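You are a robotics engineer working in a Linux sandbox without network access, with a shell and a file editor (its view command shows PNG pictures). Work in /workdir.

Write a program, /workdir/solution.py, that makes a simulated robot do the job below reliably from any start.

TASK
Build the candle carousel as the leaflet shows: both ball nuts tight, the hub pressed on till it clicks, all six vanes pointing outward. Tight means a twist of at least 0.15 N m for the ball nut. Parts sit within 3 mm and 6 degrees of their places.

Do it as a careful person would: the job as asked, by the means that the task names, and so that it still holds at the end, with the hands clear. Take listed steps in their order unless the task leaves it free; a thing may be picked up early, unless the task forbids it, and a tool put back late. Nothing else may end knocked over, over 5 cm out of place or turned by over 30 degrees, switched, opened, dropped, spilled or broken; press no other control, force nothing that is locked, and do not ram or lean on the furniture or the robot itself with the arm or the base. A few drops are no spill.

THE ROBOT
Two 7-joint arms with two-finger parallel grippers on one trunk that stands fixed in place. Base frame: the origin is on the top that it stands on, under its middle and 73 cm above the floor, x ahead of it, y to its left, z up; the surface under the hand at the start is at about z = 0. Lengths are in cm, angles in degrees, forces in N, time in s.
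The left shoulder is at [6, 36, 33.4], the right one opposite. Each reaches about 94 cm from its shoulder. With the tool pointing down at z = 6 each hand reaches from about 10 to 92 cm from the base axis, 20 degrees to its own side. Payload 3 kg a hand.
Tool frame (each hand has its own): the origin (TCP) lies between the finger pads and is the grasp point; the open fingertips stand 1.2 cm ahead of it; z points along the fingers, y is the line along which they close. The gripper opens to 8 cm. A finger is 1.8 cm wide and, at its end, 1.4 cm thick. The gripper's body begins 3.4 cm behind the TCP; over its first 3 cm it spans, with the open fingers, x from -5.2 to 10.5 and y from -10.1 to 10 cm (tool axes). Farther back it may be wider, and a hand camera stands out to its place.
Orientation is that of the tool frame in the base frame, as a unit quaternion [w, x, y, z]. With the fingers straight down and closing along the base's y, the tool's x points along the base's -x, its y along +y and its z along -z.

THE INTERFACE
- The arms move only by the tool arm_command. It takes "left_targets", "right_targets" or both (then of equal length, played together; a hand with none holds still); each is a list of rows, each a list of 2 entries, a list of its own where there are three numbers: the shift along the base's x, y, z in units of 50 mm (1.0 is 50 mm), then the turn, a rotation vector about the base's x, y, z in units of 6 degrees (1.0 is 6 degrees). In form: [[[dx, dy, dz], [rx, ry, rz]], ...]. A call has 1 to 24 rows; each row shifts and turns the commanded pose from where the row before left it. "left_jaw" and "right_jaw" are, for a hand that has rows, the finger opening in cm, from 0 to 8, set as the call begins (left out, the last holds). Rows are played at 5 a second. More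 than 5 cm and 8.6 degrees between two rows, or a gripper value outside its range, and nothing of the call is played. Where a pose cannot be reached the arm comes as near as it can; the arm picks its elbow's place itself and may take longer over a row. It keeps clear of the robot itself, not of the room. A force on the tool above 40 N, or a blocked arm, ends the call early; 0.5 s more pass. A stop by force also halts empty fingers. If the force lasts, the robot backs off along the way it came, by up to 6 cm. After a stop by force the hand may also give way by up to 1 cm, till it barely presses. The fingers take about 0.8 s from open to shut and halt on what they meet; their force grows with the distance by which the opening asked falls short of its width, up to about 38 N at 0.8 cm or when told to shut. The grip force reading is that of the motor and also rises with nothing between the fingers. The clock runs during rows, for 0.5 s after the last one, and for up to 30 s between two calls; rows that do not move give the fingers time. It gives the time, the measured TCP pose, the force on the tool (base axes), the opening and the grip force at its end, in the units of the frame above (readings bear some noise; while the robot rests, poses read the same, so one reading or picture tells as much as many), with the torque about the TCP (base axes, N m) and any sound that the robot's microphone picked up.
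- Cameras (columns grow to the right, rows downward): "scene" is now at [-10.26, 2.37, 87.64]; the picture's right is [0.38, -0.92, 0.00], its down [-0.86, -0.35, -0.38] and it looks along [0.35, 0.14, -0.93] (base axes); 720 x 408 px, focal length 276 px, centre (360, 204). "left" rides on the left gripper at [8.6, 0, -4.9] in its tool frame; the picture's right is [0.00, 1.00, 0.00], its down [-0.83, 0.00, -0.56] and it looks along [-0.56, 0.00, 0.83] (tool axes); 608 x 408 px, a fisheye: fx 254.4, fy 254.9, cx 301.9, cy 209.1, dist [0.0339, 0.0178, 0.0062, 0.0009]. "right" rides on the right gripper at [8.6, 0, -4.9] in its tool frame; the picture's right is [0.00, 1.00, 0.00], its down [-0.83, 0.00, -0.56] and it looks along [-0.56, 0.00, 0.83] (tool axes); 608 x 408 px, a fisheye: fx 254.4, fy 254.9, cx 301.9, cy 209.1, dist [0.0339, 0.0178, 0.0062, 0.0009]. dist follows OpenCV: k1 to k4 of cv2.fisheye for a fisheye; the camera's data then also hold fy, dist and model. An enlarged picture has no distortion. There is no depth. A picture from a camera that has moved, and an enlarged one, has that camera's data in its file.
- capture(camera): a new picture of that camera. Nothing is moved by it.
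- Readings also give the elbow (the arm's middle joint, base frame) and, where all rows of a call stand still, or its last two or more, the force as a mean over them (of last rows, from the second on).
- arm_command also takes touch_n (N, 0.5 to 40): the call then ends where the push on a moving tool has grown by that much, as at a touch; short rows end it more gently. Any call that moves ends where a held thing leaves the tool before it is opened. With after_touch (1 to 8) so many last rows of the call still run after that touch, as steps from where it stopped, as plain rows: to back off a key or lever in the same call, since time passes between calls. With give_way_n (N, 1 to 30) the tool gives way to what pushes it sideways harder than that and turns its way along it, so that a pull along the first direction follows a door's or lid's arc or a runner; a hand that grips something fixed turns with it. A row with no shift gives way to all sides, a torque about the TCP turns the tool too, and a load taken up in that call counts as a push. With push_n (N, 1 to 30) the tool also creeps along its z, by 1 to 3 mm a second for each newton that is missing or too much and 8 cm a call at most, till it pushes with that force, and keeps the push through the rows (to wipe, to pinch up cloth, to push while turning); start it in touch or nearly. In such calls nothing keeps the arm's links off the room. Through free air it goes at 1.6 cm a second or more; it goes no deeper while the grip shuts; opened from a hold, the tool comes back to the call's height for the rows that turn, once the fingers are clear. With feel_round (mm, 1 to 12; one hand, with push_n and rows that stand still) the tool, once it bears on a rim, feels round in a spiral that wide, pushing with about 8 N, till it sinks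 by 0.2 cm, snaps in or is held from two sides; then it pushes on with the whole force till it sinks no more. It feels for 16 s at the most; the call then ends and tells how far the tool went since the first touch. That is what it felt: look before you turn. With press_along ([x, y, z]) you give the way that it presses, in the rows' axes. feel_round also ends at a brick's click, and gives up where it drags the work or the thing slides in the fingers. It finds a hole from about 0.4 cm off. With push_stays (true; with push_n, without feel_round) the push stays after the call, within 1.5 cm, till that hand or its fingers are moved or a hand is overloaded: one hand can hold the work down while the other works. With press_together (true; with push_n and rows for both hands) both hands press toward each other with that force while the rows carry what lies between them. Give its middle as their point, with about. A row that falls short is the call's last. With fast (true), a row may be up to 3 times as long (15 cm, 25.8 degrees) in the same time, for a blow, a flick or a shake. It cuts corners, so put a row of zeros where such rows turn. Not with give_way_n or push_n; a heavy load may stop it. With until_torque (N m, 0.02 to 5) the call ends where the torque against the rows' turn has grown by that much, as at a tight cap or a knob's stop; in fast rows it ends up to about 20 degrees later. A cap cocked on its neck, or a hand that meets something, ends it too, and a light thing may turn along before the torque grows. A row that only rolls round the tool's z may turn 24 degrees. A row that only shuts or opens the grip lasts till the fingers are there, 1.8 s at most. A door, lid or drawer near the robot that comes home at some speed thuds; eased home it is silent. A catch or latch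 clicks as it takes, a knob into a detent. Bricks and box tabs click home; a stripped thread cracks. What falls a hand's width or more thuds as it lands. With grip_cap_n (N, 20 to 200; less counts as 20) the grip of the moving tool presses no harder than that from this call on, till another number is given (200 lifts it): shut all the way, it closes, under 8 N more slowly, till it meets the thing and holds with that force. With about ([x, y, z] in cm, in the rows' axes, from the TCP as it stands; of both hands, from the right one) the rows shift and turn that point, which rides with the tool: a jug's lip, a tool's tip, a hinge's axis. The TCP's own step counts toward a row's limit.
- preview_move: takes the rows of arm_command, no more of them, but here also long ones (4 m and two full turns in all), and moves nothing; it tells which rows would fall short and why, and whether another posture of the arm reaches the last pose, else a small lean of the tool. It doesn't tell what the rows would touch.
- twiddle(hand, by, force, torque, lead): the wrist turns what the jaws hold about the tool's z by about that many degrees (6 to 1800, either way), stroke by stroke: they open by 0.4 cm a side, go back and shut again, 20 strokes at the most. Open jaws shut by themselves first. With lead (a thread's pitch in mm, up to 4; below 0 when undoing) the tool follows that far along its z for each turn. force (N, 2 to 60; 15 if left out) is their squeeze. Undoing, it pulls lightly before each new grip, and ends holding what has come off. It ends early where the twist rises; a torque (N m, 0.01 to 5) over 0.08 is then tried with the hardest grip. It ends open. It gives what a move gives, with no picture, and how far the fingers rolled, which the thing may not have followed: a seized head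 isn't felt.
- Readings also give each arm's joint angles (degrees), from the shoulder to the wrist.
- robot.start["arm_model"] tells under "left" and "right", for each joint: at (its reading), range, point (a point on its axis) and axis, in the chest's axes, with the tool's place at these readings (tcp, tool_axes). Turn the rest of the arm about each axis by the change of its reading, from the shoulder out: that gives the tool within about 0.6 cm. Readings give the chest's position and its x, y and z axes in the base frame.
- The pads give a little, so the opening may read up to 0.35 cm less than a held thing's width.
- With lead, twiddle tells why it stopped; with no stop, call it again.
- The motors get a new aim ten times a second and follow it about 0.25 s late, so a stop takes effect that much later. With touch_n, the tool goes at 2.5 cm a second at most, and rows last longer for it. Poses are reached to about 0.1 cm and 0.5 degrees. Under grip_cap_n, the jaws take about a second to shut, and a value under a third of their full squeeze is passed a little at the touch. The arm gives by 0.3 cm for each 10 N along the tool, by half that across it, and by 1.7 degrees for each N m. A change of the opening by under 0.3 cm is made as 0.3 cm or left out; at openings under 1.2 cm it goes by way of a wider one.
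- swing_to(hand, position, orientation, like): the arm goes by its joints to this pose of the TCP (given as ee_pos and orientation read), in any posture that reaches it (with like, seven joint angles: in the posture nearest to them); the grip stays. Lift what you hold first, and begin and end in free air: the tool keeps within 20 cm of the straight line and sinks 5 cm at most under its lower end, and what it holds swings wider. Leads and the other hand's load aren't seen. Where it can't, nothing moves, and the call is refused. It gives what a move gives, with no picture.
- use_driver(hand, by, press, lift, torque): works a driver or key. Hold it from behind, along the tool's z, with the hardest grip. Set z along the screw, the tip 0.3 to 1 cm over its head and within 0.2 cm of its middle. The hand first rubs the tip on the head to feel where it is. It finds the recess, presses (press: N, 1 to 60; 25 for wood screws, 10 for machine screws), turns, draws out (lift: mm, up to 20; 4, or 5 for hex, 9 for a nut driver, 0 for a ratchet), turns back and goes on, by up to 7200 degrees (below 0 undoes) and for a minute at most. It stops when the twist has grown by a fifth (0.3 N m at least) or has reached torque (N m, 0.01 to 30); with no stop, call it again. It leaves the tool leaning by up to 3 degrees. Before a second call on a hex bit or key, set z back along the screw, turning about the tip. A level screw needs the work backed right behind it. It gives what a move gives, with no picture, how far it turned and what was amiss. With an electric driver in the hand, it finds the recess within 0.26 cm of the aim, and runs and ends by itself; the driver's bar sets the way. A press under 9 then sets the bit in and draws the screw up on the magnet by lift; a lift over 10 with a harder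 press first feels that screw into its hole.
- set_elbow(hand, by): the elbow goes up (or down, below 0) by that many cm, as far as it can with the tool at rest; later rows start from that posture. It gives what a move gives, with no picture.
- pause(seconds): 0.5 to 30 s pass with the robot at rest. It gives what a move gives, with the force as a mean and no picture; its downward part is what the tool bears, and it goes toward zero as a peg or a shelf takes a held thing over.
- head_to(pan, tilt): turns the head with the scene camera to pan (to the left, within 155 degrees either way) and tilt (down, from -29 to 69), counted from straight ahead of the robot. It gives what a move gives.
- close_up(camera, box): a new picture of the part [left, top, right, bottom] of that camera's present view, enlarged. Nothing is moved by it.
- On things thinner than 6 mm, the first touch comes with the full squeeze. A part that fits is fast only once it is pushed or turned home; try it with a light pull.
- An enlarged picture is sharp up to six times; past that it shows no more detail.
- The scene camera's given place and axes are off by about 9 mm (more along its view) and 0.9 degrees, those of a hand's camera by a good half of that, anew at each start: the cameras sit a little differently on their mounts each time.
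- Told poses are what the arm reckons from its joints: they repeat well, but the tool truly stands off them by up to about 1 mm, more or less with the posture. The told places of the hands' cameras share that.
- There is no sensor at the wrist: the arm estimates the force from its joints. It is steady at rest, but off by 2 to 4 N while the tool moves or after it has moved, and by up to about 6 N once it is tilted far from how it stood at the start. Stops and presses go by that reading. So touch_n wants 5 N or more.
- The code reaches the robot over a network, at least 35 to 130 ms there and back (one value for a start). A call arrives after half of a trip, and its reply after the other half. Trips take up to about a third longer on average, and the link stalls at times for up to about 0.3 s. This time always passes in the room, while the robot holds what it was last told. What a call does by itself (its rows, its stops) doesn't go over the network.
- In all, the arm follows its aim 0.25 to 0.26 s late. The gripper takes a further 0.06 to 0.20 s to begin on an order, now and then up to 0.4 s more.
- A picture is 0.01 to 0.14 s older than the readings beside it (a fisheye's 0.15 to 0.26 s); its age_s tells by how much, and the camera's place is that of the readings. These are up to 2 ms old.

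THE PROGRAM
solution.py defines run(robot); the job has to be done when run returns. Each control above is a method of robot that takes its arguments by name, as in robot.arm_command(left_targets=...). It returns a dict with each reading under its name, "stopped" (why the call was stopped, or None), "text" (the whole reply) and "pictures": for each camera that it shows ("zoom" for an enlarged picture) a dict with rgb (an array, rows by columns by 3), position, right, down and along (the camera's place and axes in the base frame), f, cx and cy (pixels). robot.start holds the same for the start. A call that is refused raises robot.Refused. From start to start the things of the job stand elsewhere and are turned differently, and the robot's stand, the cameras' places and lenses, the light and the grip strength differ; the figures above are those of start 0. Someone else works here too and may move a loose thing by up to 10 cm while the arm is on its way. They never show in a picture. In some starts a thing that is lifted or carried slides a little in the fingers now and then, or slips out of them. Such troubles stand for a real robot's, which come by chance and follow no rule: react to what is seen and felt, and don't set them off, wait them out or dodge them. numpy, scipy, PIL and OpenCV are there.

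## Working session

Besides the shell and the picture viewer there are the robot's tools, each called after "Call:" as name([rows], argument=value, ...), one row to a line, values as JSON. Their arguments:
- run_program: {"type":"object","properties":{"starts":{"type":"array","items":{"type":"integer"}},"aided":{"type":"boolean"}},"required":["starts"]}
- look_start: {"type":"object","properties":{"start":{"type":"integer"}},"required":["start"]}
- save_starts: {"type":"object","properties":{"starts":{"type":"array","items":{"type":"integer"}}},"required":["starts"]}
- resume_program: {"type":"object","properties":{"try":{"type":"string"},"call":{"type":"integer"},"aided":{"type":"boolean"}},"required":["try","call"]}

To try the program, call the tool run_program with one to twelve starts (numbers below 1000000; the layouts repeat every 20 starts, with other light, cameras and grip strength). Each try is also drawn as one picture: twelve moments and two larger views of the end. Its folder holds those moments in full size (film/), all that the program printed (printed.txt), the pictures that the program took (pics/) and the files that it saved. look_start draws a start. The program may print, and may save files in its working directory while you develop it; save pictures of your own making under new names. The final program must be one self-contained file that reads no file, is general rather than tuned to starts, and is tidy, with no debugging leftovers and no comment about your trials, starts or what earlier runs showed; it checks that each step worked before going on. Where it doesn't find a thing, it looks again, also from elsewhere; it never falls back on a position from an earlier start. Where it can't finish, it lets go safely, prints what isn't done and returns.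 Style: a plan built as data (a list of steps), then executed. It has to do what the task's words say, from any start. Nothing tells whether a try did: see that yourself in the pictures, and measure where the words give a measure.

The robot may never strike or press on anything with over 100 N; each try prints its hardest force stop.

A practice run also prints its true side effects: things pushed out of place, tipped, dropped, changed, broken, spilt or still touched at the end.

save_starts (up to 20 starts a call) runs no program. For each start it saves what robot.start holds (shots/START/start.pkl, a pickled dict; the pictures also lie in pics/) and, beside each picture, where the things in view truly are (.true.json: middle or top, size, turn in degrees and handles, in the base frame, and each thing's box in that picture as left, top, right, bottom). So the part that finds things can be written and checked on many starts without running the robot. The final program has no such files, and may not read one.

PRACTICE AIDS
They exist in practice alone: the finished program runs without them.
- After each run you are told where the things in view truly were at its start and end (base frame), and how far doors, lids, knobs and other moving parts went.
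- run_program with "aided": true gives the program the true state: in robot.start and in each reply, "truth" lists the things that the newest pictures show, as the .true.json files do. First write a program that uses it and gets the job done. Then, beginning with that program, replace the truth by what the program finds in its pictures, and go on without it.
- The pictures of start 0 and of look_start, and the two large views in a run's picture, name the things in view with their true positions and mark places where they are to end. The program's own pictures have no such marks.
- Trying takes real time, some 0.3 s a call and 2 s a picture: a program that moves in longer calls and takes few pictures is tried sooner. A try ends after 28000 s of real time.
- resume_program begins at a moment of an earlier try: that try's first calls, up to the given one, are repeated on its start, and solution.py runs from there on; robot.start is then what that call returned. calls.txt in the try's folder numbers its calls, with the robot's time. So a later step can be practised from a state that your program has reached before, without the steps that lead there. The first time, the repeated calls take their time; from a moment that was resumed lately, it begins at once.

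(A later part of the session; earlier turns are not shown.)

```bash
cd /workdir && cat src/00_head.py src/10_kit.py src/20_vision.py
```

```text
"""Builds the candle carousel of the leaflet with two arms and their hand cameras.

Lengths are in cm, angles in degrees, forces in N. Poses are 4 x 4 matrices in the base frame.
The kit is described once as solids; these give the edges that are fitted to the pictures and
the points that the hands keep clear of. PLAN, at the end, lists the leaflet's steps.
"""
import contextlib
import itertools
from dataclasses import dataclass, field, replace

import cv2
import numpy as np
from scipy.sparse.csgraph import dijkstra
from scipy.spatial import cKDTree
from scipy.spatial.transform import Rotation


class Failed(Exception):
    """A step, or one attempt at it, did not work."""


class Askew(Failed):
    """The held part does not sit in the fingers as planned."""


class Dropped(Failed):
    """The part has left the fingers."""


# ---------------------------------------------------------------------------- geometry

X, Y, Z = np.eye(3)


def unit(v):
    return v / (np.linalg.norm(v, axis=-1, keepdims=True) + 1e-12)


def norm(v):
    return np.linalg.norm(v, axis=-1)


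def turn(vector):
    return Rotation.from_rotvec(np.asarray(vector, float), degrees=True).as_matrix()


def turn_vector(matrix):
    return Rotation.from_matrix(matrix).as_rotvec(degrees=True)


def pose(position=(0, 0, 0), axes=None):
    result = np.eye(4)
    result[:3, 3] = position
    if axes is not None:
        result[:3, :3] = axes
    return result


def upright(position, yaw=0.0):
    return pose(position, turn(Z * yaw))


def shifted(frame, shift):
    return pose(frame[:3, 3] + shift, frame[:3, :3])


def raised(frames, height):
    return frames + pose(Z * height) - np.eye(4)


def inverse(frame):
    return pose(-frame[:3, :3].T @ frame[:3, 3], frame[:3, :3].T)


def place(frame, points):
    """Points given in a frame, in the axes that the frame is given in."""
    return np.asarray(points, float) @ frame[:3, :3].T + frame[:3, 3]


def yaw_of(frame):
    return np.degrees(np.arctan2(frame[1, 0], frame[0, 0]))


def angle_between(a, b):
    return np.degrees(np.arccos(np.clip(np.sum(unit(a) * unit(b), -1), -1, 1)))


def lean_of(frame):
    return angle_between(frame[:3, 2], Z)


def wrap(angle, period=360.0):
    return (angle + period / 2) % period - period / 2


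def heading(yaw):
    return np.stack([np.cos(np.radians(yaw)), np.sin(np.radians(yaw)), np.zeros_like(yaw, float)], -1)


def tool_axes(yaw, tilt=0.0):
    """Fingers down, the camera looking toward yaw; a positive tilt swings the fingers that way too."""
    return turn(Z * yaw) @ turn(-Y * tilt) @ np.diag([-1.0, 1.0, -1.0])


def between(a, b, share):
    swing = turn(turn_vector(b[:3, :3] @ a[:3, :3].T) * share)
    return pose(a[:3, 3] + (b[:3, 3] - a[:3, 3]) * share, swing @ a[:3, :3])


# ---------------------------------------------------------------------------- solids

def spaced(a, b, spacing):
    """Points along the line from a to b."""
    a, b = np.asarray(a, float), np.asarray(b, float)
    count = max(1, int(np.ceil(norm(b - a) / spacing)))
    return a + (np.arange(count)[:, None] + 0.5) / count * (b - a)


def edge_rows(points, tangents, one_face, other_face, sharp):
    """Edge points, one to a row, each with its direction, its two faces' normals and its sharpness."""
    columns = np.broadcast_arrays(points, tangents, one_face, other_face)
    flag = np.full(columns[0].shape[:-1] + (1,), float(sharp))
    return np.concatenate([*columns, flag], -1).reshape(-1, 13)


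def around(radius, spacing):
    count = int(np.clip(2 * np.pi * radius / spacing, 16, 160))
    return heading(np.arange(count) * 360.0 / count)


class Turned:
    """A solid turned about an upright axis; the profile lists (radius, height) from the bottom up."""

    def __init__(self, profile, at=(0, 0)):
        self.profile = np.array([(0, profile[0][1]), *profile, (0, profile[-1][1])], float)
        self.frame = pose((*at, 0))
        radius = self.profile[:, 0].max()
        self.bounds = np.array([(-radius, -radius, profile[0][1]), (radius, radius, profile[-1][1])])

    def holds(self, points):
        radii, heights = self.profile[1:-1].T
        radius = np.interp(points[..., 2], heights + 1e-6 * np.arange(len(heights)), radii, left=0, right=0)
        return norm(points[..., :2]) < radius

    def surface(self, spacing):
        rings = np.vstack([self.profile] + [spaced(a, b, spacing) for a, b in zip(self.profile, self.profile[1:])
                                            if norm(b - a) > spacing])
        counts = np.maximum(1, np.ceil(2 * np.pi * rings[:, 0] / spacing).astype(int) + 2 * (rings[:, 0] > 0))
        return np.vstack([heading(np.arange(n) * 360.0 / n) * r + z * Z for (r, z), n in zip(rings, counts)])

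    def edges(self, spacing):
        along = unit(np.diff(self.profile, axis=0))
        rows = []

        def normal(k, outward):
            return outward * along[k, 1] - Z * along[k, 0]

        for k, (radius, height) in enumerate(self.profile[1:-1]):
            out = around(radius, spacing)
            if along[k, 0] * along[k + 1, 1] > along[k, 1] * along[k + 1, 0]:
                rows.append(edge_rows(out * radius + Z * height, np.cross(Z, out), normal(k, out),
                                      normal(k + 1, out), along[k] @ along[k + 1] < 0.3))
        yaws = np.arange(0, 360, 6.0)
        for k in np.flatnonzero(along[:, 1] > 0.1):
            line = spaced(self.profile[k], self.profile[k + 1], spacing)[:, None]
            out = heading(yaws)
            rows.append(edge_rows(out * line[..., :1] + Z * line[..., 1:], out * along[k, 0] + Z * along[k, 1],
                                  normal(k, heading(yaws - 3)), normal(k, heading(yaws + 3)), False))
        return np.vstack(rows)


class Prism:
    """A convex outline, given anticlockwise, drawn out between two heights of its own frame."""

    def __init__(self, corners, low, high, frame=np.eye(4)):
        self.corners = np.array([(x, y, 0) for x, y in corners], float)
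        self.sides = np.roll(self.corners, -1, 0) - self.corners
        self.normals = unit(np.cross(self.sides, Z))
        self.low, self.high, self.frame = low, high, frame
        self.bounds = np.array([self.corners.min(0) + Z * low, self.corners.max(0) + Z * high])

    def holds(self, points):
        within = (points @ self.normals.T < np.sum(self.corners * self.normals, 1)).all(-1)
        return within & (points[..., 2] > self.low) & (points[..., 2] < self.high)

    def surface(self, spacing):
        rim = np.vstack([self.corners] + [spaced(a, a + s, spacing) for a, s in zip(self.corners, self.sides)])
        steps = [np.linspace(a, b, int((b - a) / spacing) + 2) for a, b in self.bounds.T]
        grid = np.array(list(itertools.product(steps[0], steps[1], [(self.low + self.high) / 2])))
        face = grid[self.holds(grid)] * (X + Y)
        return np.vstack([rim + Z * z for z in steps[2]] + [face + Z * self.high])

    def edges(self, spacing):
        rows = []
        for corner, side, normal, before in zip(self.corners, self.sides, self.normals, np.roll(self.normals, 1, 0)):
            line = spaced(corner, corner + side, max(spacing, norm(side) / 24))
            rows.append(edge_rows(line + Z * self.high, unit(side), normal, Z, True))
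            rows.append(edge_rows(line + Z * self.low, unit(side), normal, -Z, True))
            rows.append(edge_rows(spaced(corner + Z * self.low, corner + Z * self.high, spacing), Z,
                                  before, normal, before @ normal < 0.3))
        return np.vstack(rows)


def block(xs, ys, zs, frame=np.eye(4)):
    return Prism([(xs[0], ys[0]), (xs[1], ys[0]), (xs[1], ys[1]), (xs[0], ys[1])], *zs, frame)


def bore(x, y, z, radius):
    """The mouth of a round hole in a top face."""
    return Turned([(radius, z - 1), (radius, z)], (x, y))


def placed_edges(frame, rows):
    rows = np.column_stack([(rows[:, :12].reshape(-1, 3) @ frame[:3, :3].T).reshape(-1, 12), rows[:, 12]])
    rows[:, :3] += frame[:3, 3]
    return rows


class Shape:
    """Some solids with holes in their top faces, or just a hole."""

    def __init__(self, solids, holes=(), grain=0.15, spacing=0.5):
        self.solids, self.holes = solids, holes
        self.cloud = np.vstack([place(s.frame, s.surface(spacing)) for s in solids or holes])
        rows = [placed_edges(s.frame, s.edges(grain)) for s in solids]
        for hole in holes:
            mouth = placed_edges(hole.frame, hole.edges(grain * 0.6))
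            mouth = mouth[mouth[:, 11] > 0.99]
            mouth[:, 6:9] = Z
            rows.append(mouth)
        self.edges = np.vstack(rows)
        self.bounds = self.cloud.min(0) - 0.2, self.cloud.max(0) + 0.2

    def holds(self, points):
        held = ((points > self.bounds[0]) & (points < self.bounds[1])).all(-1)
        if held.any():
            held[held] = np.any([s.holds(place(inverse(s.frame), points[held])) for s in self.solids], 0)
        return held


class Assembly:
    """Several things as one shape, in the frame of the first."""

    def __init__(self, things):
        self.parts = [(thing.kind.shape, inverse(things[0].frame) @ thing.frame) for thing in things]
        self.edges = np.vstack([placed_edges(frame, shape.edges) for shape, frame in self.parts])

    def holds(self, points):
        return np.any([shape.holds(place(inverse(frame), points)) for shape, frame in self.parts], 0)


def boxes_of(solids, frame=np.eye(4)):
    """Each solid's bounding box as (its middle's pose, half its size)."""
    return [(frame @ s.frame @ pose(s.bounds.mean(0)), np.diff(s.bounds, axis=0)[0] / 2) for s in solids]


def hand_shape(gap):
    """The gripper in its tool frame, as (fingers, all behind them)."""
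    fingers = []
    for side in (1, -1):
        def across(a, b):
            return sorted((side * (gap / 2 + a), side * (gap / 2 + b)))
        fingers += [Prism([(-0.6, -0.9), (0.9, -0.9), (1.2, -0.55), (1.2, 0.55), (0.9, 0.9), (-0.6, 0.9)],
                          *across(0, 1.4), pose(axes=np.column_stack([Z, X, Y]))),
                    block((-1, 1), across(0.9, 2.1), (-1.9, -0.6)),
                    block((-1.05, 1.05), across(1.1, 2.7), (-3.3, -1.9))]
    return fingers, HAND_BODY


HAND_BODY = [
    block((-2.1, 2.1), (-10.2, 10.2), (-7, -3.35)),
    block((-2.7, 2.7), (-10.2, 10.2), (-12, -7)),
    block((-5.2, -2), (-1.6, 1.6), (-8.5, -4.4)),
    block((-1.2, 1.2), (-1.3, 1.3), (-2.9, 0.0), pose((8.1, 0, -5.2), turn(Y * -34))),
    block((0, 6.5), (-0.6, 0.6), (-0.6, 0.6), pose((2.3, 0, -9.4), turn(Y * -22))),
    block((-4.2, 4.2), (-4.2, 4.2), (-17, -10.4)),
    block((-2.7, 2.7), (-9, 9), (-15, -12)),
]
HAND_CLOUD = np.vstack([place(solid.frame, solid.surface(1.5)) for solid in HAND_BODY + hand_shape(4.0)[0]])


# ---------------------------------------------------------------------------- the kit

@dataclass(eq=False)
class Kind:
    """A sort of part. Its frame has z up when built in, with the origin at its lowest point.
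    `merit` tells how well its colour and edges can be expected to show, `repeat` after what turn it looks the same."""
    name: str
    count: int
    colour: str
    merit: float
    shape: Shape
    repeat: float
    stances: list
    top: float = field(init=False)

    def __post_init__(self):
        self.top = self.shape.cloud[:, 2].max()


@dataclass(eq=False)
class Stance:
    """A way of resting: the part's pose over the table, the heights at which to look for it,
    the ways it may face, how far its height and lean may differ, and how it may lean on its side."""
    frame: np.ndarray
    faces: tuple
    yaws: tuple = (0,)
    lift: float = 0.1
    lean: tuple = (0.2, 0.2)
    rolls: tuple = (0,)


@dataclass(eq=False)
class Thing:
    """One part, where it was last seen. Once built in, it rides on its carrier, in whose frame its seat is given."""
    kind: Kind
    frame: np.ndarray
    carrier: "Thing" = None
    seat: np.ndarray = None

    @property
    def position(self):
        return self.frame[:3, 3]

    def cloud(self):
        return place(self.frame, self.kind.shape.cloud)

    def rolled_to(self, roll):
        """Its pose when turned about its middle till its y axis rises by that angle."""
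        middle = pose(np.mean(self.kind.shape.bounds, 0))
        roll -= np.degrees(np.arcsin(self.frame[2, 1]))
        return self.frame @ middle @ pose(axes=turn(X * roll)) @ inverse(middle)

    def footing(self):
        """The pose that the fingers square up to: not on its side, and no lower than it can stand."""
        level = self.rolled_to(0)
        lowest = max(self.cloud()[:, 2].min(), self.kind.stances[0].frame[2, 3] - 0.05)
        return raised(level, lowest - place(level, self.kind.shape.cloud)[:, 2].min())


def standing(height, *faces, **more):
    return Stance(pose(Z * height), faces, **more)


FOOT_TOP, ROD_OFFSET, ROD_TOP = 2.0, 7.8, 14.7
CUPS = [(x, y) for x in (-4.35, 4.35) for y in (-6.21, 6.21)]
DISC_TOP, SPINDLE_TOP, TREE_OFFSET, TREE_PEG = 3.15, 17.9, 2.87, 1.0
HUB_TOP, SLOT_OFFSET, VANE_TAB = 1.75, 1.8, 1.48
ROD = [(0.3, FOOT_TOP), (0.3, ROD_TOP - 0.18), (0.2, ROD_TOP)]
BLADE = [(2.61, -0.78), (8.03, -1.73), (8.5, -1.55), (8.77, -1.06),
         (8.77, 1.06), (8.5, 1.55), (8.03, 1.73), (2.61, 0.78)]
TAB = [(-0.5, 0), (0.5, 0), (0.595, 0.1), (0.595, VANE_TAB), (-0.595, VANE_TAB), (-0.595, 0.1)]

FOOT = Kind("foot", 1, "brown", 0.35, Shape(
    [Turned([(10.3, 0), (10.3, FOOT_TOP)]), Turned(ROD, (-ROD_OFFSET, 0)), Turned(ROD, (ROD_OFFSET, 0))],
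    [bore(0, 0, FOOT_TOP, 0.31)] + [bore(x, y, FOOT_TOP, 1.96) for x, y in CUPS], grain=0.35, spacing=0.6),
    180, [standing(0, FOOT_TOP)])
TEALIGHT = Kind("tealight", 4, "white", 0.58, Shape([Turned([(1.895, 0), (1.895, 1.8)])]), 0, [standing(0, 1.8)])
TURNTABLE = Kind("turntable", 1, "white", 0.65, Shape(
    [Turned([(4.52, DISC_TOP - 1.2), (4.52, DISC_TOP)]),
     Turned([(0.75, DISC_TOP), (0.75, 10.4), (0.42, 10.9), (0.3, 10.9), (0.3, SPINDLE_TOP - 0.2), (0.17, SPINDLE_TOP)]),
     Turned([(0.15, 0), (0.28, 0.2), (0.28, DISC_TOP - 1.2)])],
    [bore(x, 0, DISC_TOP, 0.52) for x in (-TREE_OFFSET, TREE_OFFSET)], grain=0.25),
    180, [standing(0.35, 0.35 + DISC_TOP)])
TREE = Kind("tree", 2, "green", 0.48, Shape(
    [Turned([(0.48, 0), (0.48, TREE_PEG), (1.25, TREE_PEG), (1.25, 2.1), (0.88, 3.0), (1.1, 3.0), (0.58, 4.5),
             (0.8, 4.5), (0.1, 6.15)])]),
    0, [standing(0.4, 3.4)])
PILLAR = Kind("pillar", 2, "pale", 0.32, Shape(
    [Turned([(1.29, 0), (1.29, 0.8), (1.0, 1.2), (1.2, 1.8), (1.0, 2.4), (1.1, 3.5), (1.1, 7.0), (1.0, 8.1),
             (1.2, 8.7), (1.0, 9.3), (1.29, 9.7), (1.29, 10.5)])], [bore(0, 0, 10.5, 0.39)]),
    0, [standing(0, 1, 4, 7, 10.4)])
BEAM = Kind("beam", 1, "brown", 0.62, Shape(
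    [block((-9.27, 9.27), (-1.37, 1.37), (0, 1))], [bore(x, 0, 1, 0.37) for x in (-ROD_OFFSET, 0, ROD_OFFSET)]),
    180, [standing(0, 1.5, yaws=range(0, 180, 6), lift=0.8, lean=(4, 4), rolls=(0, -14, 14, -28, 28))])
NUT = Kind("ball nut", 2, "red", 0.68, Shape(
    [Turned([(1.03, 0), (1.03, 0.29), (1.14, 0.31), (1.24, 0.4), (1.24, 1.45), (1.03, 1.86), (0.4, 2.2)])], grain=0.12),
    0, [standing(0, 1.6)])
HUB = Kind("hub", 1, "red", 0.35, Shape(
    [Turned([(2.85, 0), (2.85, HUB_TOP)]), Turned([(0.65, HUB_TOP), (0.75, 3.49), (0.3, 4.15)])],
    [block((SLOT_OFFSET - 0.61, SLOT_OFFSET + 0.61), (-0.26, 0.26), (HUB_TOP - 1, HUB_TOP), upright((0, 0, 0), yaw))
     for yaw in range(0, 360, 60)]),
    60, [standing(0, HUB_TOP)])
VANE = Kind("vane", 6, "pale", 0.55, Shape(
    [block((-0.63, 3.96), (-0.385, 0.385), (VANE_TAB, VANE_TAB + 1.24)),
     Prism(BLADE, -0.105, 0.105, pose(Z * (VANE_TAB + 0.625), turn(X * 28.8))),
     Prism(TAB, -0.25, 0.25, pose(axes=turn(X * 90)))], spacing=0.35),
    360, [standing(0.47, 2.8, yaws=range(0, 360, 6), lean=(0.5, 1.5))])

RACK_SLOT = Kind("rack slot", 0, "tan", 0.5, Shape(
    [], [block((-0.63, 0.63), (-0.28, 0.28), (VANE_TAB - 1, VANE_TAB))], grain=0.1), 360, [standing(0.47, VANE_TAB)])
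HOLDER_HOLE = Kind("holder's hole", 0, "tan", 0.5, Shape(
    [], [bore(0, 0, TREE_PEG, 0.52)], grain=0.1), 0, [standing(0.4, TREE_PEG)])

LEAFLET = Kind("leaflet", 1, "paper", 0.33, Shape(
    [Prism([(0, 0), (19, 0), (14.3, 26.4)], -21, 21, pose(axes=turn(X * 90)))], grain=0.8, spacing=1.0),
    360, [standing(0, 0.5, yaws=range(-30, 31, 3))])
LEAFLET_FACE = (pose((7.15, 0, 13.2), turn(Y * 28.5)), np.array([0.2, 21, 15]))


# ---------------------------------------------------------------------------- pictures

SIZE_DOUBT = 0.3


def camera_axes(picture):
    return Rotation.from_matrix(np.column_stack([picture["right"], picture["down"], picture["along"]])).as_matrix()


class View:
    """A picture with its camera. The camera's pose is the told one, put right by its mounting error."""

    def __init__(self, picture, told, mounting, blinds=()):
        self.told, self.camera = told, told @ mounting
        self.focal = np.array([picture["f"], picture.get("fy", picture["f"])])
        self.dist = picture.get("dist")
        self.centre = np.array([picture["cx"], picture["cy"]]) - 0.5
        self.rgb = picture["rgb"]
        self.size = np.array(self.rgb.shape[1::-1])
        self.blinds, self.load = blinds, []
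        self.cache = {}

    @property
    def eye(self):
        return self.camera[:3, 3]

    def project(self, points):
        local = (points - self.eye) @ self.camera[:3, :3]
        if self.dist is None:
            return local[..., :2] / np.maximum(local[..., 2:], 1e-3) * self.focal + self.centre
        off_axis = norm(local[..., :2]) + 1e-9
        angle = np.arctan2(off_axis, local[..., 2])
        bent = angle * np.polyval([*self.dist[::-1], 1], angle ** 2)
        return local[..., :2] * (bent / off_axis)[..., None] * self.focal + self.centre

    def shows(self, points, border=3):
        """Which points lie in the picture and are not behind the hand."""
        pixels = self.project(points)
        seen = ((pixels > border) & (pixels < self.size - 1 - border)).all(-1)
        if self.dist is not None:
            seen &= norm(pixels - self.centre) < 0.46 * self.size[0]
        for middle, half in self.blinds:
            start = place(inverse(middle), self.eye)
            way = place(inverse(middle), points) - start + 1e-9
            near, far = (-half - 0.1 - start) / way, (half + 0.1 - start) / way
            enter, leave = np.minimum(near, far).max(-1), np.maximum(near, far).min(-1)
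            seen &= ~((enter < leave) & (enter < 1) & (leave > 0))
        return seen

    def pixels_per_cm(self, point):
        toward = unit(point - self.eye)
        sideways = unit(np.cross(toward, self.camera[:3, 1]))
        return norm(self.project(point + 0.1 * sideways) - self.project(point)) * 10

    def sample(self, image, pixels):
        flat = pixels.reshape(-1, 2).astype(np.float32)
        padded = np.zeros((-(-len(flat) // 1000) * 1000, 2), np.float32)
        padded[:len(flat)] = flat
        values = cv2.remap(image, padded.reshape(-1, 1000, 2), None, cv2.INTER_LINEAR,
                           borderMode=cv2.BORDER_REPLICATE)
        return values.reshape(-1, *image.shape[2:])[:len(flat)].reshape(*pixels.shape[:-1], *image.shape[2:])

    def tones(self, blur):
        """Brightness and two colour differences, weighted so that colour edges stand out from shadows."""
        if blur not in self.cache:
            mix = np.array([[0.33, 0.34, 0.33], [1.2, -1.2, 0], [0.6, 0.6, -1.2]], np.float32)
            self.cache = {blur: cv2.GaussianBlur(self.rgb.astype(np.float32) @ mix.T, (0, 0), blur)}
        return self.cache[blur]


def outline(view, shape, frame, others=()):
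    """The edges of a shape that show in the view, as points and directions in the shape's frame."""
    rows = shape.edges
    toward = place(inverse(frame), view.eye) - rows[:, :3]
    one, other = (np.sum(rows[:, k:k + 3] * toward, 1) > 0 for k in (6, 9))
    chosen = (one != other) | (one & (rows[:, 12] > 0))
    points, tangents, toward = rows[chosen, :3], rows[chosen, 3:6], toward[chosen]
    world = place(frame, points)
    steps = np.minimum(np.r_[0.2:3:0.2, 3:28:0.5], norm(toward)[:, None])
    rays = points[:, None] + unit(toward)[:, None] * steps[..., None]
    hidden = shape.holds(rays).any(1) | (world[:, 2] < -0.5) | ~view.shows(world)
    for thing in [*others, *view.load]:
        hidden |= thing.kind.shape.holds(place(inverse(thing.frame) @ frame, rays)).any(1)
    return points[~hidden], tangents[~hidden]


def edge_normals(view, points, tangents):
    pixels = view.project(points)
    along = unit(view.project(points + 0.01 * tangents) - pixels)
    return pixels, along, along[..., ::-1] * (1, -1)


def contrast(step, level):
    """How clearly a step between two tones is an edge, from 0 to 1."""
    strength = norm(step) / (1.5 + 0.03 * level)
    return strength ** 2 / (strength ** 2 + 1.5)


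def nearest_edges(view, points, tangents, reach):
    """Where the picture has an edge across each point, within reach pixels; its normal and weight."""
    pixels, along, normals = edge_normals(view, points, tangents)
    steps = np.arange(-reach - 1, reach + 1.01, 0.5)
    strip = pixels[:, None] + steps[:, None] * normals[:, None]
    tones = np.mean([view.sample(view.tones(0.8), strip + k * along[:, None]) for k in (-1.5, 0, 1.5)], 0)
    change, steps = tones[:, 2:] - tones[:, :-2], steps[1:-1]
    slope = norm(change)
    peaks = (slope[:, 1:-1] >= slope[:, 2:]) & (slope[:, 1:-1] >= slope[:, :-2])
    merit = peaks * slope[:, 1:-1] * np.exp(-(steps[1:-1] / reach) ** 2)
    rows, best = np.arange(len(points)), merit.argmax(1) + 1
    before, at, after = (slope[rows, best + k] for k in (-1, 0, 1))
    offset = steps[best] + np.clip(0.25 * (before - after) / np.minimum(before - 2 * at + after, -1e-6), -0.5, 0.5)
    weights = contrast(change[rows, best], tones[rows, best + 1, 0]) * (merit.max(1) > 0)
    return pixels + offset[:, None] * normals, normals, weights


def edge_score(view, points, tangents, blur):
    """How well the picture's edges follow each of many sets of points, from 0 to 1."""
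    pixels, along, normals = edge_normals(view, points, tangents)
    tones = view.tones(blur)
    a, b, c, d = (view.sample(tones, pixels + blur * way) for way in (normals, -normals, along, -along))
    across, lengthwise = norm(a - b) ** 2, norm(c - d) ** 2
    alignment = np.maximum(across - lengthwise, 0) / (across + lengthwise + 1e-6)
    return (contrast((a - b) / 2, a[..., 0]) * alignment).mean(-1)


@dataclass
class Freedom:
    """How a pose may differ from the one expected: shifts and turns about a pivot, with their likely sizes."""
    pivot: np.ndarray
    spread: np.ndarray
    search: np.ndarray

    def apply(self, change, frame):
        return self.pivot @ pose(change[:3], turn(change[3:])) @ inverse(self.pivot) @ frame


def resting(frame, search, swing=0.0, lift=0.1, lean=0.2):
    """The freedom of a thing that stands about there. The lean may be given about its x and y apart."""
    return Freedom(upright(frame[:3, 3], yaw_of(frame)), np.r_[search, search, lift, lean * np.ones(2), swing],
                   np.array([search, search, lift * (lift > 0.3), 0, 0, swing]))


@dataclass
class Sighting:
    frame: np.ndarray
    match: float

    def sure(self, thing):
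        """The pose, if the pictures bear it out."""
        if self.match < 0.3:
            raise Failed(f"the {thing.kind.name} is not where it was")
        return self.frame


def coarse_search(view, shape, frame, freedom, others):
    """The change of pose, out of a grid within the freedom's search range, that best meets the edges."""
    points, tangents = outline(view, shape, frame, others)
    if len(points) < 12:
        return np.zeros(6)
    every = -(-len(points) // 140)
    local = inverse(freedom.pivot) @ frame
    points, tangents = place(local, points[::every]), tangents[::every] @ local[:3, :3].T
    scale = view.pixels_per_cm(place(freedom.pivot, points.mean(0)))
    lever = np.r_[1, 1, 1, [np.radians(norm(np.cross(axis, points)).mean()) for axis in (X, Y, Z)]]
    spans = freedom.search * lever * scale
    step = 1.5
    while np.prod(2 * np.ceil(spans / step) + 1) > 2500:
        step *= 1.15
    centres = [np.zeros(6)]
    while True:
        ticks = [np.arange(-n, n + 1) * step / scale / arm for n, arm in zip(np.ceil(spans / step), lever)]
        changes = np.vstack([centre + np.array(list(itertools.product(*ticks))) for centre in centres])
        axes = freedom.pivot[:3, :3] @ turn(changes[:, 3:])
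        moved = points @ axes.transpose(0, 2, 1) + place(freedom.pivot, changes[:, :3])[:, None]
        scores = edge_score(view, moved, tangents @ axes.transpose(0, 2, 1), round(max(1.0, 0.6 * step) * 2) / 2)
        scores -= 0.02 * np.sum((changes / np.maximum(freedom.search, 1e-6)) ** 2, 1)
        if step <= 1.5:
            return changes[scores.argmax()]
        centres = changes[np.argsort(-scores)[:6]]
        spans, step = np.minimum(spans, step / 2), step / 2


def fit(views, shape, frame, freedom, others=()):
    """The pose near the expected one in which the shape's edges meet those of the pictures."""
    values = np.r_[coarse_search(views[0], shape, frame, freedom, others), 0.0]
    match = 0.0
    for reach in (5, 4, 3, 2.5, 2):
        now, found = freedom.apply(values[:6], frame), []
        for view in views:
            points, tangents = outline(view, shape, now, others)
            if len(points) >= 12:
                found.append((view, points, *nearest_edges(view, place(now, points), tangents @ now[:3, :3].T, reach)))
        if not found:
            return Sighting(frame, 0.0)
        middle = found[0][1].mean(0)

        def misses(trial):
            """The last value lets the thing look a little larger or smaller than it is known to be."""
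            moved = freedom.apply(trial[:6], frame)
            return np.concatenate([
                np.sum((view.project(place(moved, points + (points - middle) * trial[6] / 100)) - pixels) * normals, 1)
                for view, points, pixels, normals, _ in found])

        weights = np.concatenate([item[-1] for item in found])
        values = settle(misses, values, weights, np.r_[freedom.spread, SIZE_DOUBT], reach / 4)
        match = np.mean(weights * (abs(misses(values)) < 1.2))
    return Sighting(freedom.apply(values[:6], frame), match)


def plainest(sightings):
    """The first of the sightings that is about as good as the best."""
    sightings = list(sightings)
    return next(one for one in sightings if one.match > max(other.match for other in sightings) - 0.06)


def settle(misses, values, weights, spread, tolerance):
    """Robust least squares for values that are expected near zero; those with no spread stay zero."""
    values, free = values.copy(), np.flatnonzero(spread)
    miss = misses(values)
    slopes = np.column_stack([(misses(values + 1e-3 * np.eye(len(values))[k]) - miss) / 1e-3 for k in free])
    step = np.zeros(len(free))
    for _ in range(6):
        trust = weights / (1 + ((miss + slopes @ step) / tolerance) ** 2) * 25 / len(miss) / 0.4 ** 2
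        stiffness = slopes.T @ (slopes * trust[:, None]) + np.diag(spread[free] ** -2.0)
        step = -np.linalg.solve(stiffness, slopes.T @ (trust * miss) + values[free] / spread[free] ** 2)
    values[free] += step
    return values
```

```bash
cd /workdir && cat src/25_find.py src/27_cal.py src/30_kin.py
```

```text
# ---------------------------------------------------------------------------- finding things

GRAIN, STAND_HEIGHT = 0.25, 1.4
TABLE = np.stack(np.meshgrid(np.arange(0, 70, GRAIN), np.arange(-54, 64, GRAIN), [0.0], indexing="ij"), -1)[:, :, 0]

# Each colour, relative to the table's grey: its hue, the hue's tolerance, its least and its most strength.
COLOURS = {"brown": (47, 9, 0.36, 2), "pale": (66, 14, 0.2, 0.4), "tan": (59, 7, 0.42, 2), "red": (0, 25, 0.22, 9),
           "green": (130, 35, 0.25, 9), "paper": (50, 40, 0.05, 9)}


def ramp(value, low, high):
    return np.clip((value - low) / (high - low), 0, 1)


def tints(view):
    """Log brightness, and the logs of red over green and green over blue."""
    logs = np.log(cv2.GaussianBlur(view.rgb.astype(np.float32), (0, 0), 0.7) + 8)
    return logs @ np.array([[1 / 3, 1 / 3, 1 / 3], [1, -1, 0], [0, 1, -1]], np.float32).T


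def table_grey(view):
    spots = TABLE[50:200:4, 70:400:4].reshape(-1, 3)
    pixels = view.project(spots[view.shows(spots)])
    return np.median(view.sample(tints(view), pixels)[view.sample(view.rgb, pixels).max(1) < 235], 0)[1:]


def likeness(view, colour):
    """How much each pixel is of that colour, from 0 to 1. White counts by how it outshines its surroundings."""
    tint = tints(view)
    a, b = np.moveaxis(tint[..., 1:] - view.grey, -1, 0).astype(np.float32)
    strength = np.hypot(a, b)
    if colour == "white":
        surroundings = cv2.medianBlur((tint[..., 0] * 40).astype(np.uint8), 101) / np.float32(40)
        headroom = np.clip(0.8 * (np.log(np.float32(263)) - surroundings), 0.1, 0.3)
        return ramp((tint[..., 0] - surroundings) / headroom, 0.17, 1) * ramp(strength, 0.26, 0.16)
    hue, tolerance, least, most = COLOURS[colour]
    off_hue = abs(wrap(np.degrees(np.arctan2(b, a)) - hue))
    return (ramp(strength, 0.6 * least, 1.1 * least) * ramp(strength, 1.2 * most, 0.95 * most)
            * ramp(off_hue, 1.6 * tolerance, 0.8 * tolerance))


def usable(view, screens):
    """The pixels of a wide view that show the table's things: not the rim, a screen or a glaring patch."""
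    mask = np.zeros(view.rgb.shape[:2], np.uint8)
    cv2.circle(mask, tuple(int(v) for v in view.centre), int(0.46 * view.size[0]), 1, -1)
    for middle, half in [*view.blinds, *screens]:
        ticks = [np.linspace(-size, size, 2 + int(size / 2)) for size in half + 0.2]
        grid = view.project(place(middle, np.stack(np.meshgrid(*ticks, indexing="ij"), -1))).astype(np.int32)
        for i, j, k in np.ndindex(*np.subtract(grid.shape[:3], 1)):
            corners = grid[i:i + 2, j:j + 2, k:k + 2].reshape(-1, 2)
            if abs(corners - view.centre).max() < view.size[0]:
                cv2.fillConvexPoly(mask, cv2.convexHull(corners), 0)
    mask[[0, -1]] = 0
    return mask * ramp(cv2.medianBlur(view.rgb[..., 1].copy(), 101).astype(np.float32), 250, 190)


class Survey:
    """Wide views of the table, laid flat over each other."""

    def __init__(self, views, screens):
        self.views, self.maps = views, {}
        self.masks = [usable(view, screens) for view in views]
        for view in views:
            view.grey = table_grey(view)

    def weight(self, view, mask, spots):
        toward = view.eye - spots
        return view.sample(mask, view.project(spots)) * (toward[..., 2] / norm(toward) ** 2 * 40) ** 2

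    def best_views(self, point, count=3):
        weights = [self.weight(view, mask, point[None])[0] for view, mask in zip(self.views, self.masks)]
        return [self.views[k] for k in np.argsort(weights)[::-1][:count] if weights[k] > 0.2 * max(weights)]

    def flat(self, colour, height):
        """How much the table's grid, raised to that height, shows that colour."""
        if colour not in self.maps:
            self.maps[colour] = [likeness(view, colour) for view in self.views]
        spots, total, weight = TABLE + Z * height, 0, 0.01
        for view, mask, image in zip(self.views, self.masks, self.maps[colour]):
            share = self.weight(view, mask, spots)
            total, weight = total + share * view.sample(image, view.project(spots)), weight + share
        return (total / weight).astype(np.float32)

    def candidates(self, kind, stance, count):
        """Poses at which the table shows a patch like the part in that stance, the likeliest first."""
        flat = np.mean([self.flat(kind.colour, height) for height in stance.faces], 0)
        scores = [cv2.filter2D(flat, -1, footprint(kind.shape, upright((0, 0, 0), yaw) @ stance.frame),
                               borderType=cv2.BORDER_CONSTANT) for yaw in stance.yaws]
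        best, which = np.max(scores, 0), np.argmax(scores, 0)
        peaks = np.argwhere((best == cv2.dilate(best, np.ones((11, 11)))) & (best > 0.12))
        peaks = sorted(map(tuple, peaks), key=lambda peak: -best[peak])[:count]
        return [(best[peak], upright(TABLE[peak], stance.yaws[which[peak]]) @ stance.frame) for peak in peaks]

    def rated(self, kind, count, known):
        """What may be things of a kind, apart from the known ones, as (merit, thing); the likeliest first."""
        rated = []
        for stance in kind.stances:
            for score, frame in self.candidates(kind, stance, count + 5):
                views = self.best_views(place(frame, kind.shape.cloud.mean(0)))
                if views and not any(overlap(Thing(kind, frame), thing) for thing in known):
                    swing = 5 if len(stance.yaws) > 1 else kind.repeat / 2
                    freedom = resting(frame, 0.6, swing, stance.lift, stance.lean)
                    sighting = fit(views, kind.shape, frame, freedom, known)
                    rated.append((score * sighting.match, Thing(kind, sighting.frame)))
        return sorted(rated, key=lambda item: -item[0])

    def find(self, kind, count, known, least=0.45):
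        """Up to so many new things of a kind that show at least that share of their usual merit."""
        found = []
        for merit, thing in self.rated(kind, count, known):
            if merit > least * kind.merit and len(found) < count and not any(overlap(thing, other) for other in found):
                found.append(thing)
        return found

    def stands(self, apart_from):
        """Points on the tops of the low wooden racks and holders."""
        wooden = (self.flat("tan", STAND_HEIGHT) > 0.55).astype(np.uint8)
        patches = cv2.morphologyEx(wooden, cv2.MORPH_OPEN, np.ones((3, 3)))
        points = TABLE[::2, ::2][patches[::2, ::2] > 0] + Z * STAND_HEIGHT
        for thing in apart_from:
            points = points[cKDTree(thing.cloud()[:, :2]).query(points[:, :2])[0] > 0.6]
        return points


def footprint(shape, frame):
    """A filter for the table's grid: the mean within a shape seen from above, less that in a ring round it."""
    reach = int(norm(place(frame, shape.cloud)[:, :2]).max() / GRAIN) + 6
    inside = np.zeros((2 * reach + 1, 2 * reach + 1), np.uint8)
    for solid in shape.solids:
        cells = place(frame @ solid.frame, solid.surface(1.0))[:, 1::-1] / GRAIN + reach
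        cv2.fillConvexPoly(inside, cv2.convexHull(np.round(cells).astype(np.int32)), 1)
    depth, distance = (cv2.distanceTransform(mask, cv2.DIST_L2, 3) for mask in (inside, 1 - inside))
    within, ring = (depth > 1.2) & (depth < 10), (distance > 0.5) & (distance < 3.5)
    return (within / within.sum() - ring / ring.sum()).astype(np.float32)


def overlap(one, other):
    """Whether the middle of one thing lies in the other, as seen from above."""
    def covers(a, b):
        return norm(a.cloud()[:, :2] - b.cloud()[:, :2].mean(0)).min() < 0.8
    return covers(one, other) or covers(other, one)


def mounting_error(views, foot):
    """How a hand camera sits off its told place, and the foot's pose, from views of the foot all round."""
    for search, lift, lean in ((2.0, 1.0, 0.6), (0.3, 0.3, 0.3)):
        seen = []
        for view in views:
            sighting = fit([view], FOOT.shape, foot, resting(foot, search, 2 * search, lift, lean))
            if sighting.match > 0.3:
                points = outline(view, FOOT.shape, sighting.frame)[0]
                seen.append((view, points, view.project(place(sighting.frame, points))))
        if len(seen) < 3:
            raise Failed("the foot did not show clearly enough to check the camera")
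        freedom = resting(foot, 2.0, 5.0, 0.15, 0.1)

        def misses(values):
            frame = freedom.apply(values[6:], foot)
            for view in views:
                view.camera = view.told @ pose(values[:3], turn(values[3:6]))
            return np.vstack([view.project(place(frame, points)) - pixels for view, points, pixels in seen]).ravel()

        values = np.zeros(12)
        for tolerance in (50, 10, 3):
            values = settle(misses, values, 1.0, np.r_[0.5, 0.5, 1, 0.6, 0.6, 0.6, freedom.spread], tolerance)
        misses(values)
        foot = freedom.apply(values[6:], foot)
    return pose(values[:3], turn(values[3:6])), foot


# ---------------------------------------------------------------------------- kinematics

JOINT_EASE = np.array([15, 15, 15, 10, 15, 12, 15], float)


class Chain:
    """The joints of one arm. All methods work on many postures at once."""

    def __init__(self, model, chest):
        self.at = np.array(model["at"], float)
        self.low, self.high = np.array(model["range"], float).T
        self.points = place(chest, model["point"])
        self.axes = unit(np.array(model["axis"]) @ chest[:3, :3].T)
        self.tool = chest @ pose(model["tcp"], Rotation.from_matrix(np.array(model["tool_axes"]).T).as_matrix())
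        self.shoulder = self.points[0]
        self.outward = np.sign(self.shoulder[1])

    def forward(self, joints):
        """The tool's poses, and a point on each joint's axis with that axis."""
        joints = np.atleast_2d(joints)
        axes, origin = np.tile(np.eye(3), (len(joints), 1, 1)), np.zeros((len(joints), 3))
        points, directions = [], []
        for point, axis, angle in zip(self.points, self.axes, (joints - self.at).T):
            points.append(axes @ point + origin)
            directions.append(axes @ axis)
            axes = axes @ turn(angle[:, None] * axis)
            origin = points[-1] - axes @ point
        tools = np.tile(np.eye(4), (len(joints), 1, 1))
        tools[:, :3, :3] = axes @ self.tool[:3, :3]
        tools[:, :3, 3] = axes @ self.tool[:3, 3] + origin
        return tools, np.stack(points, 1), np.stack(directions, 1)

    def solve(self, tools, seeds, rounds=40):
        """Postures near the seeds that reach the poses, kept off the joints' ends; and which do reach."""
        joints = np.array(np.broadcast_to(seeds, (len(tools), 7)), float)
        for done in range(rounds + 1):
            now, points, axes = self.forward(joints)
            miss = np.concatenate([
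                (tools[:, :3, 3] - now[:, :3, 3]) / 30,
                np.radians(turn_vector(tools[:, :3, :3] @ now[:, :3, :3].transpose(0, 2, 1)))], 1)
            if done == rounds:
                return joints, norm(miss) < 0.004
            rates = np.concatenate([np.cross(axes, now[:, None, :3, 3] - points) / 30, axes], 2)
            back = rates @ np.linalg.inv(rates.transpose(0, 2, 1) @ rates + 1e-4 * np.eye(6))
            ease = 0.3 * (np.clip(joints, self.low + JOINT_EASE, self.high - JOINT_EASE) - joints)
            ease = ease * (done < rounds - 4)
            ease -= np.einsum("nij,nkj,nk->ni", back, rates, ease)
            step = np.degrees(np.einsum("nij,nj->ni", back, miss)) + ease
            step *= np.minimum(1, 20 / (abs(step).max(1, keepdims=True) + 1e-9))
            joints = np.clip(joints + step, self.low + 1, self.high - 1)

    def room(self, joints):
        """How far the postures are from the joints' ends, as a share of the ease wanted."""
        return (np.minimum(joints - self.low, self.high - joints) / JOINT_EASE).min(-1)
```

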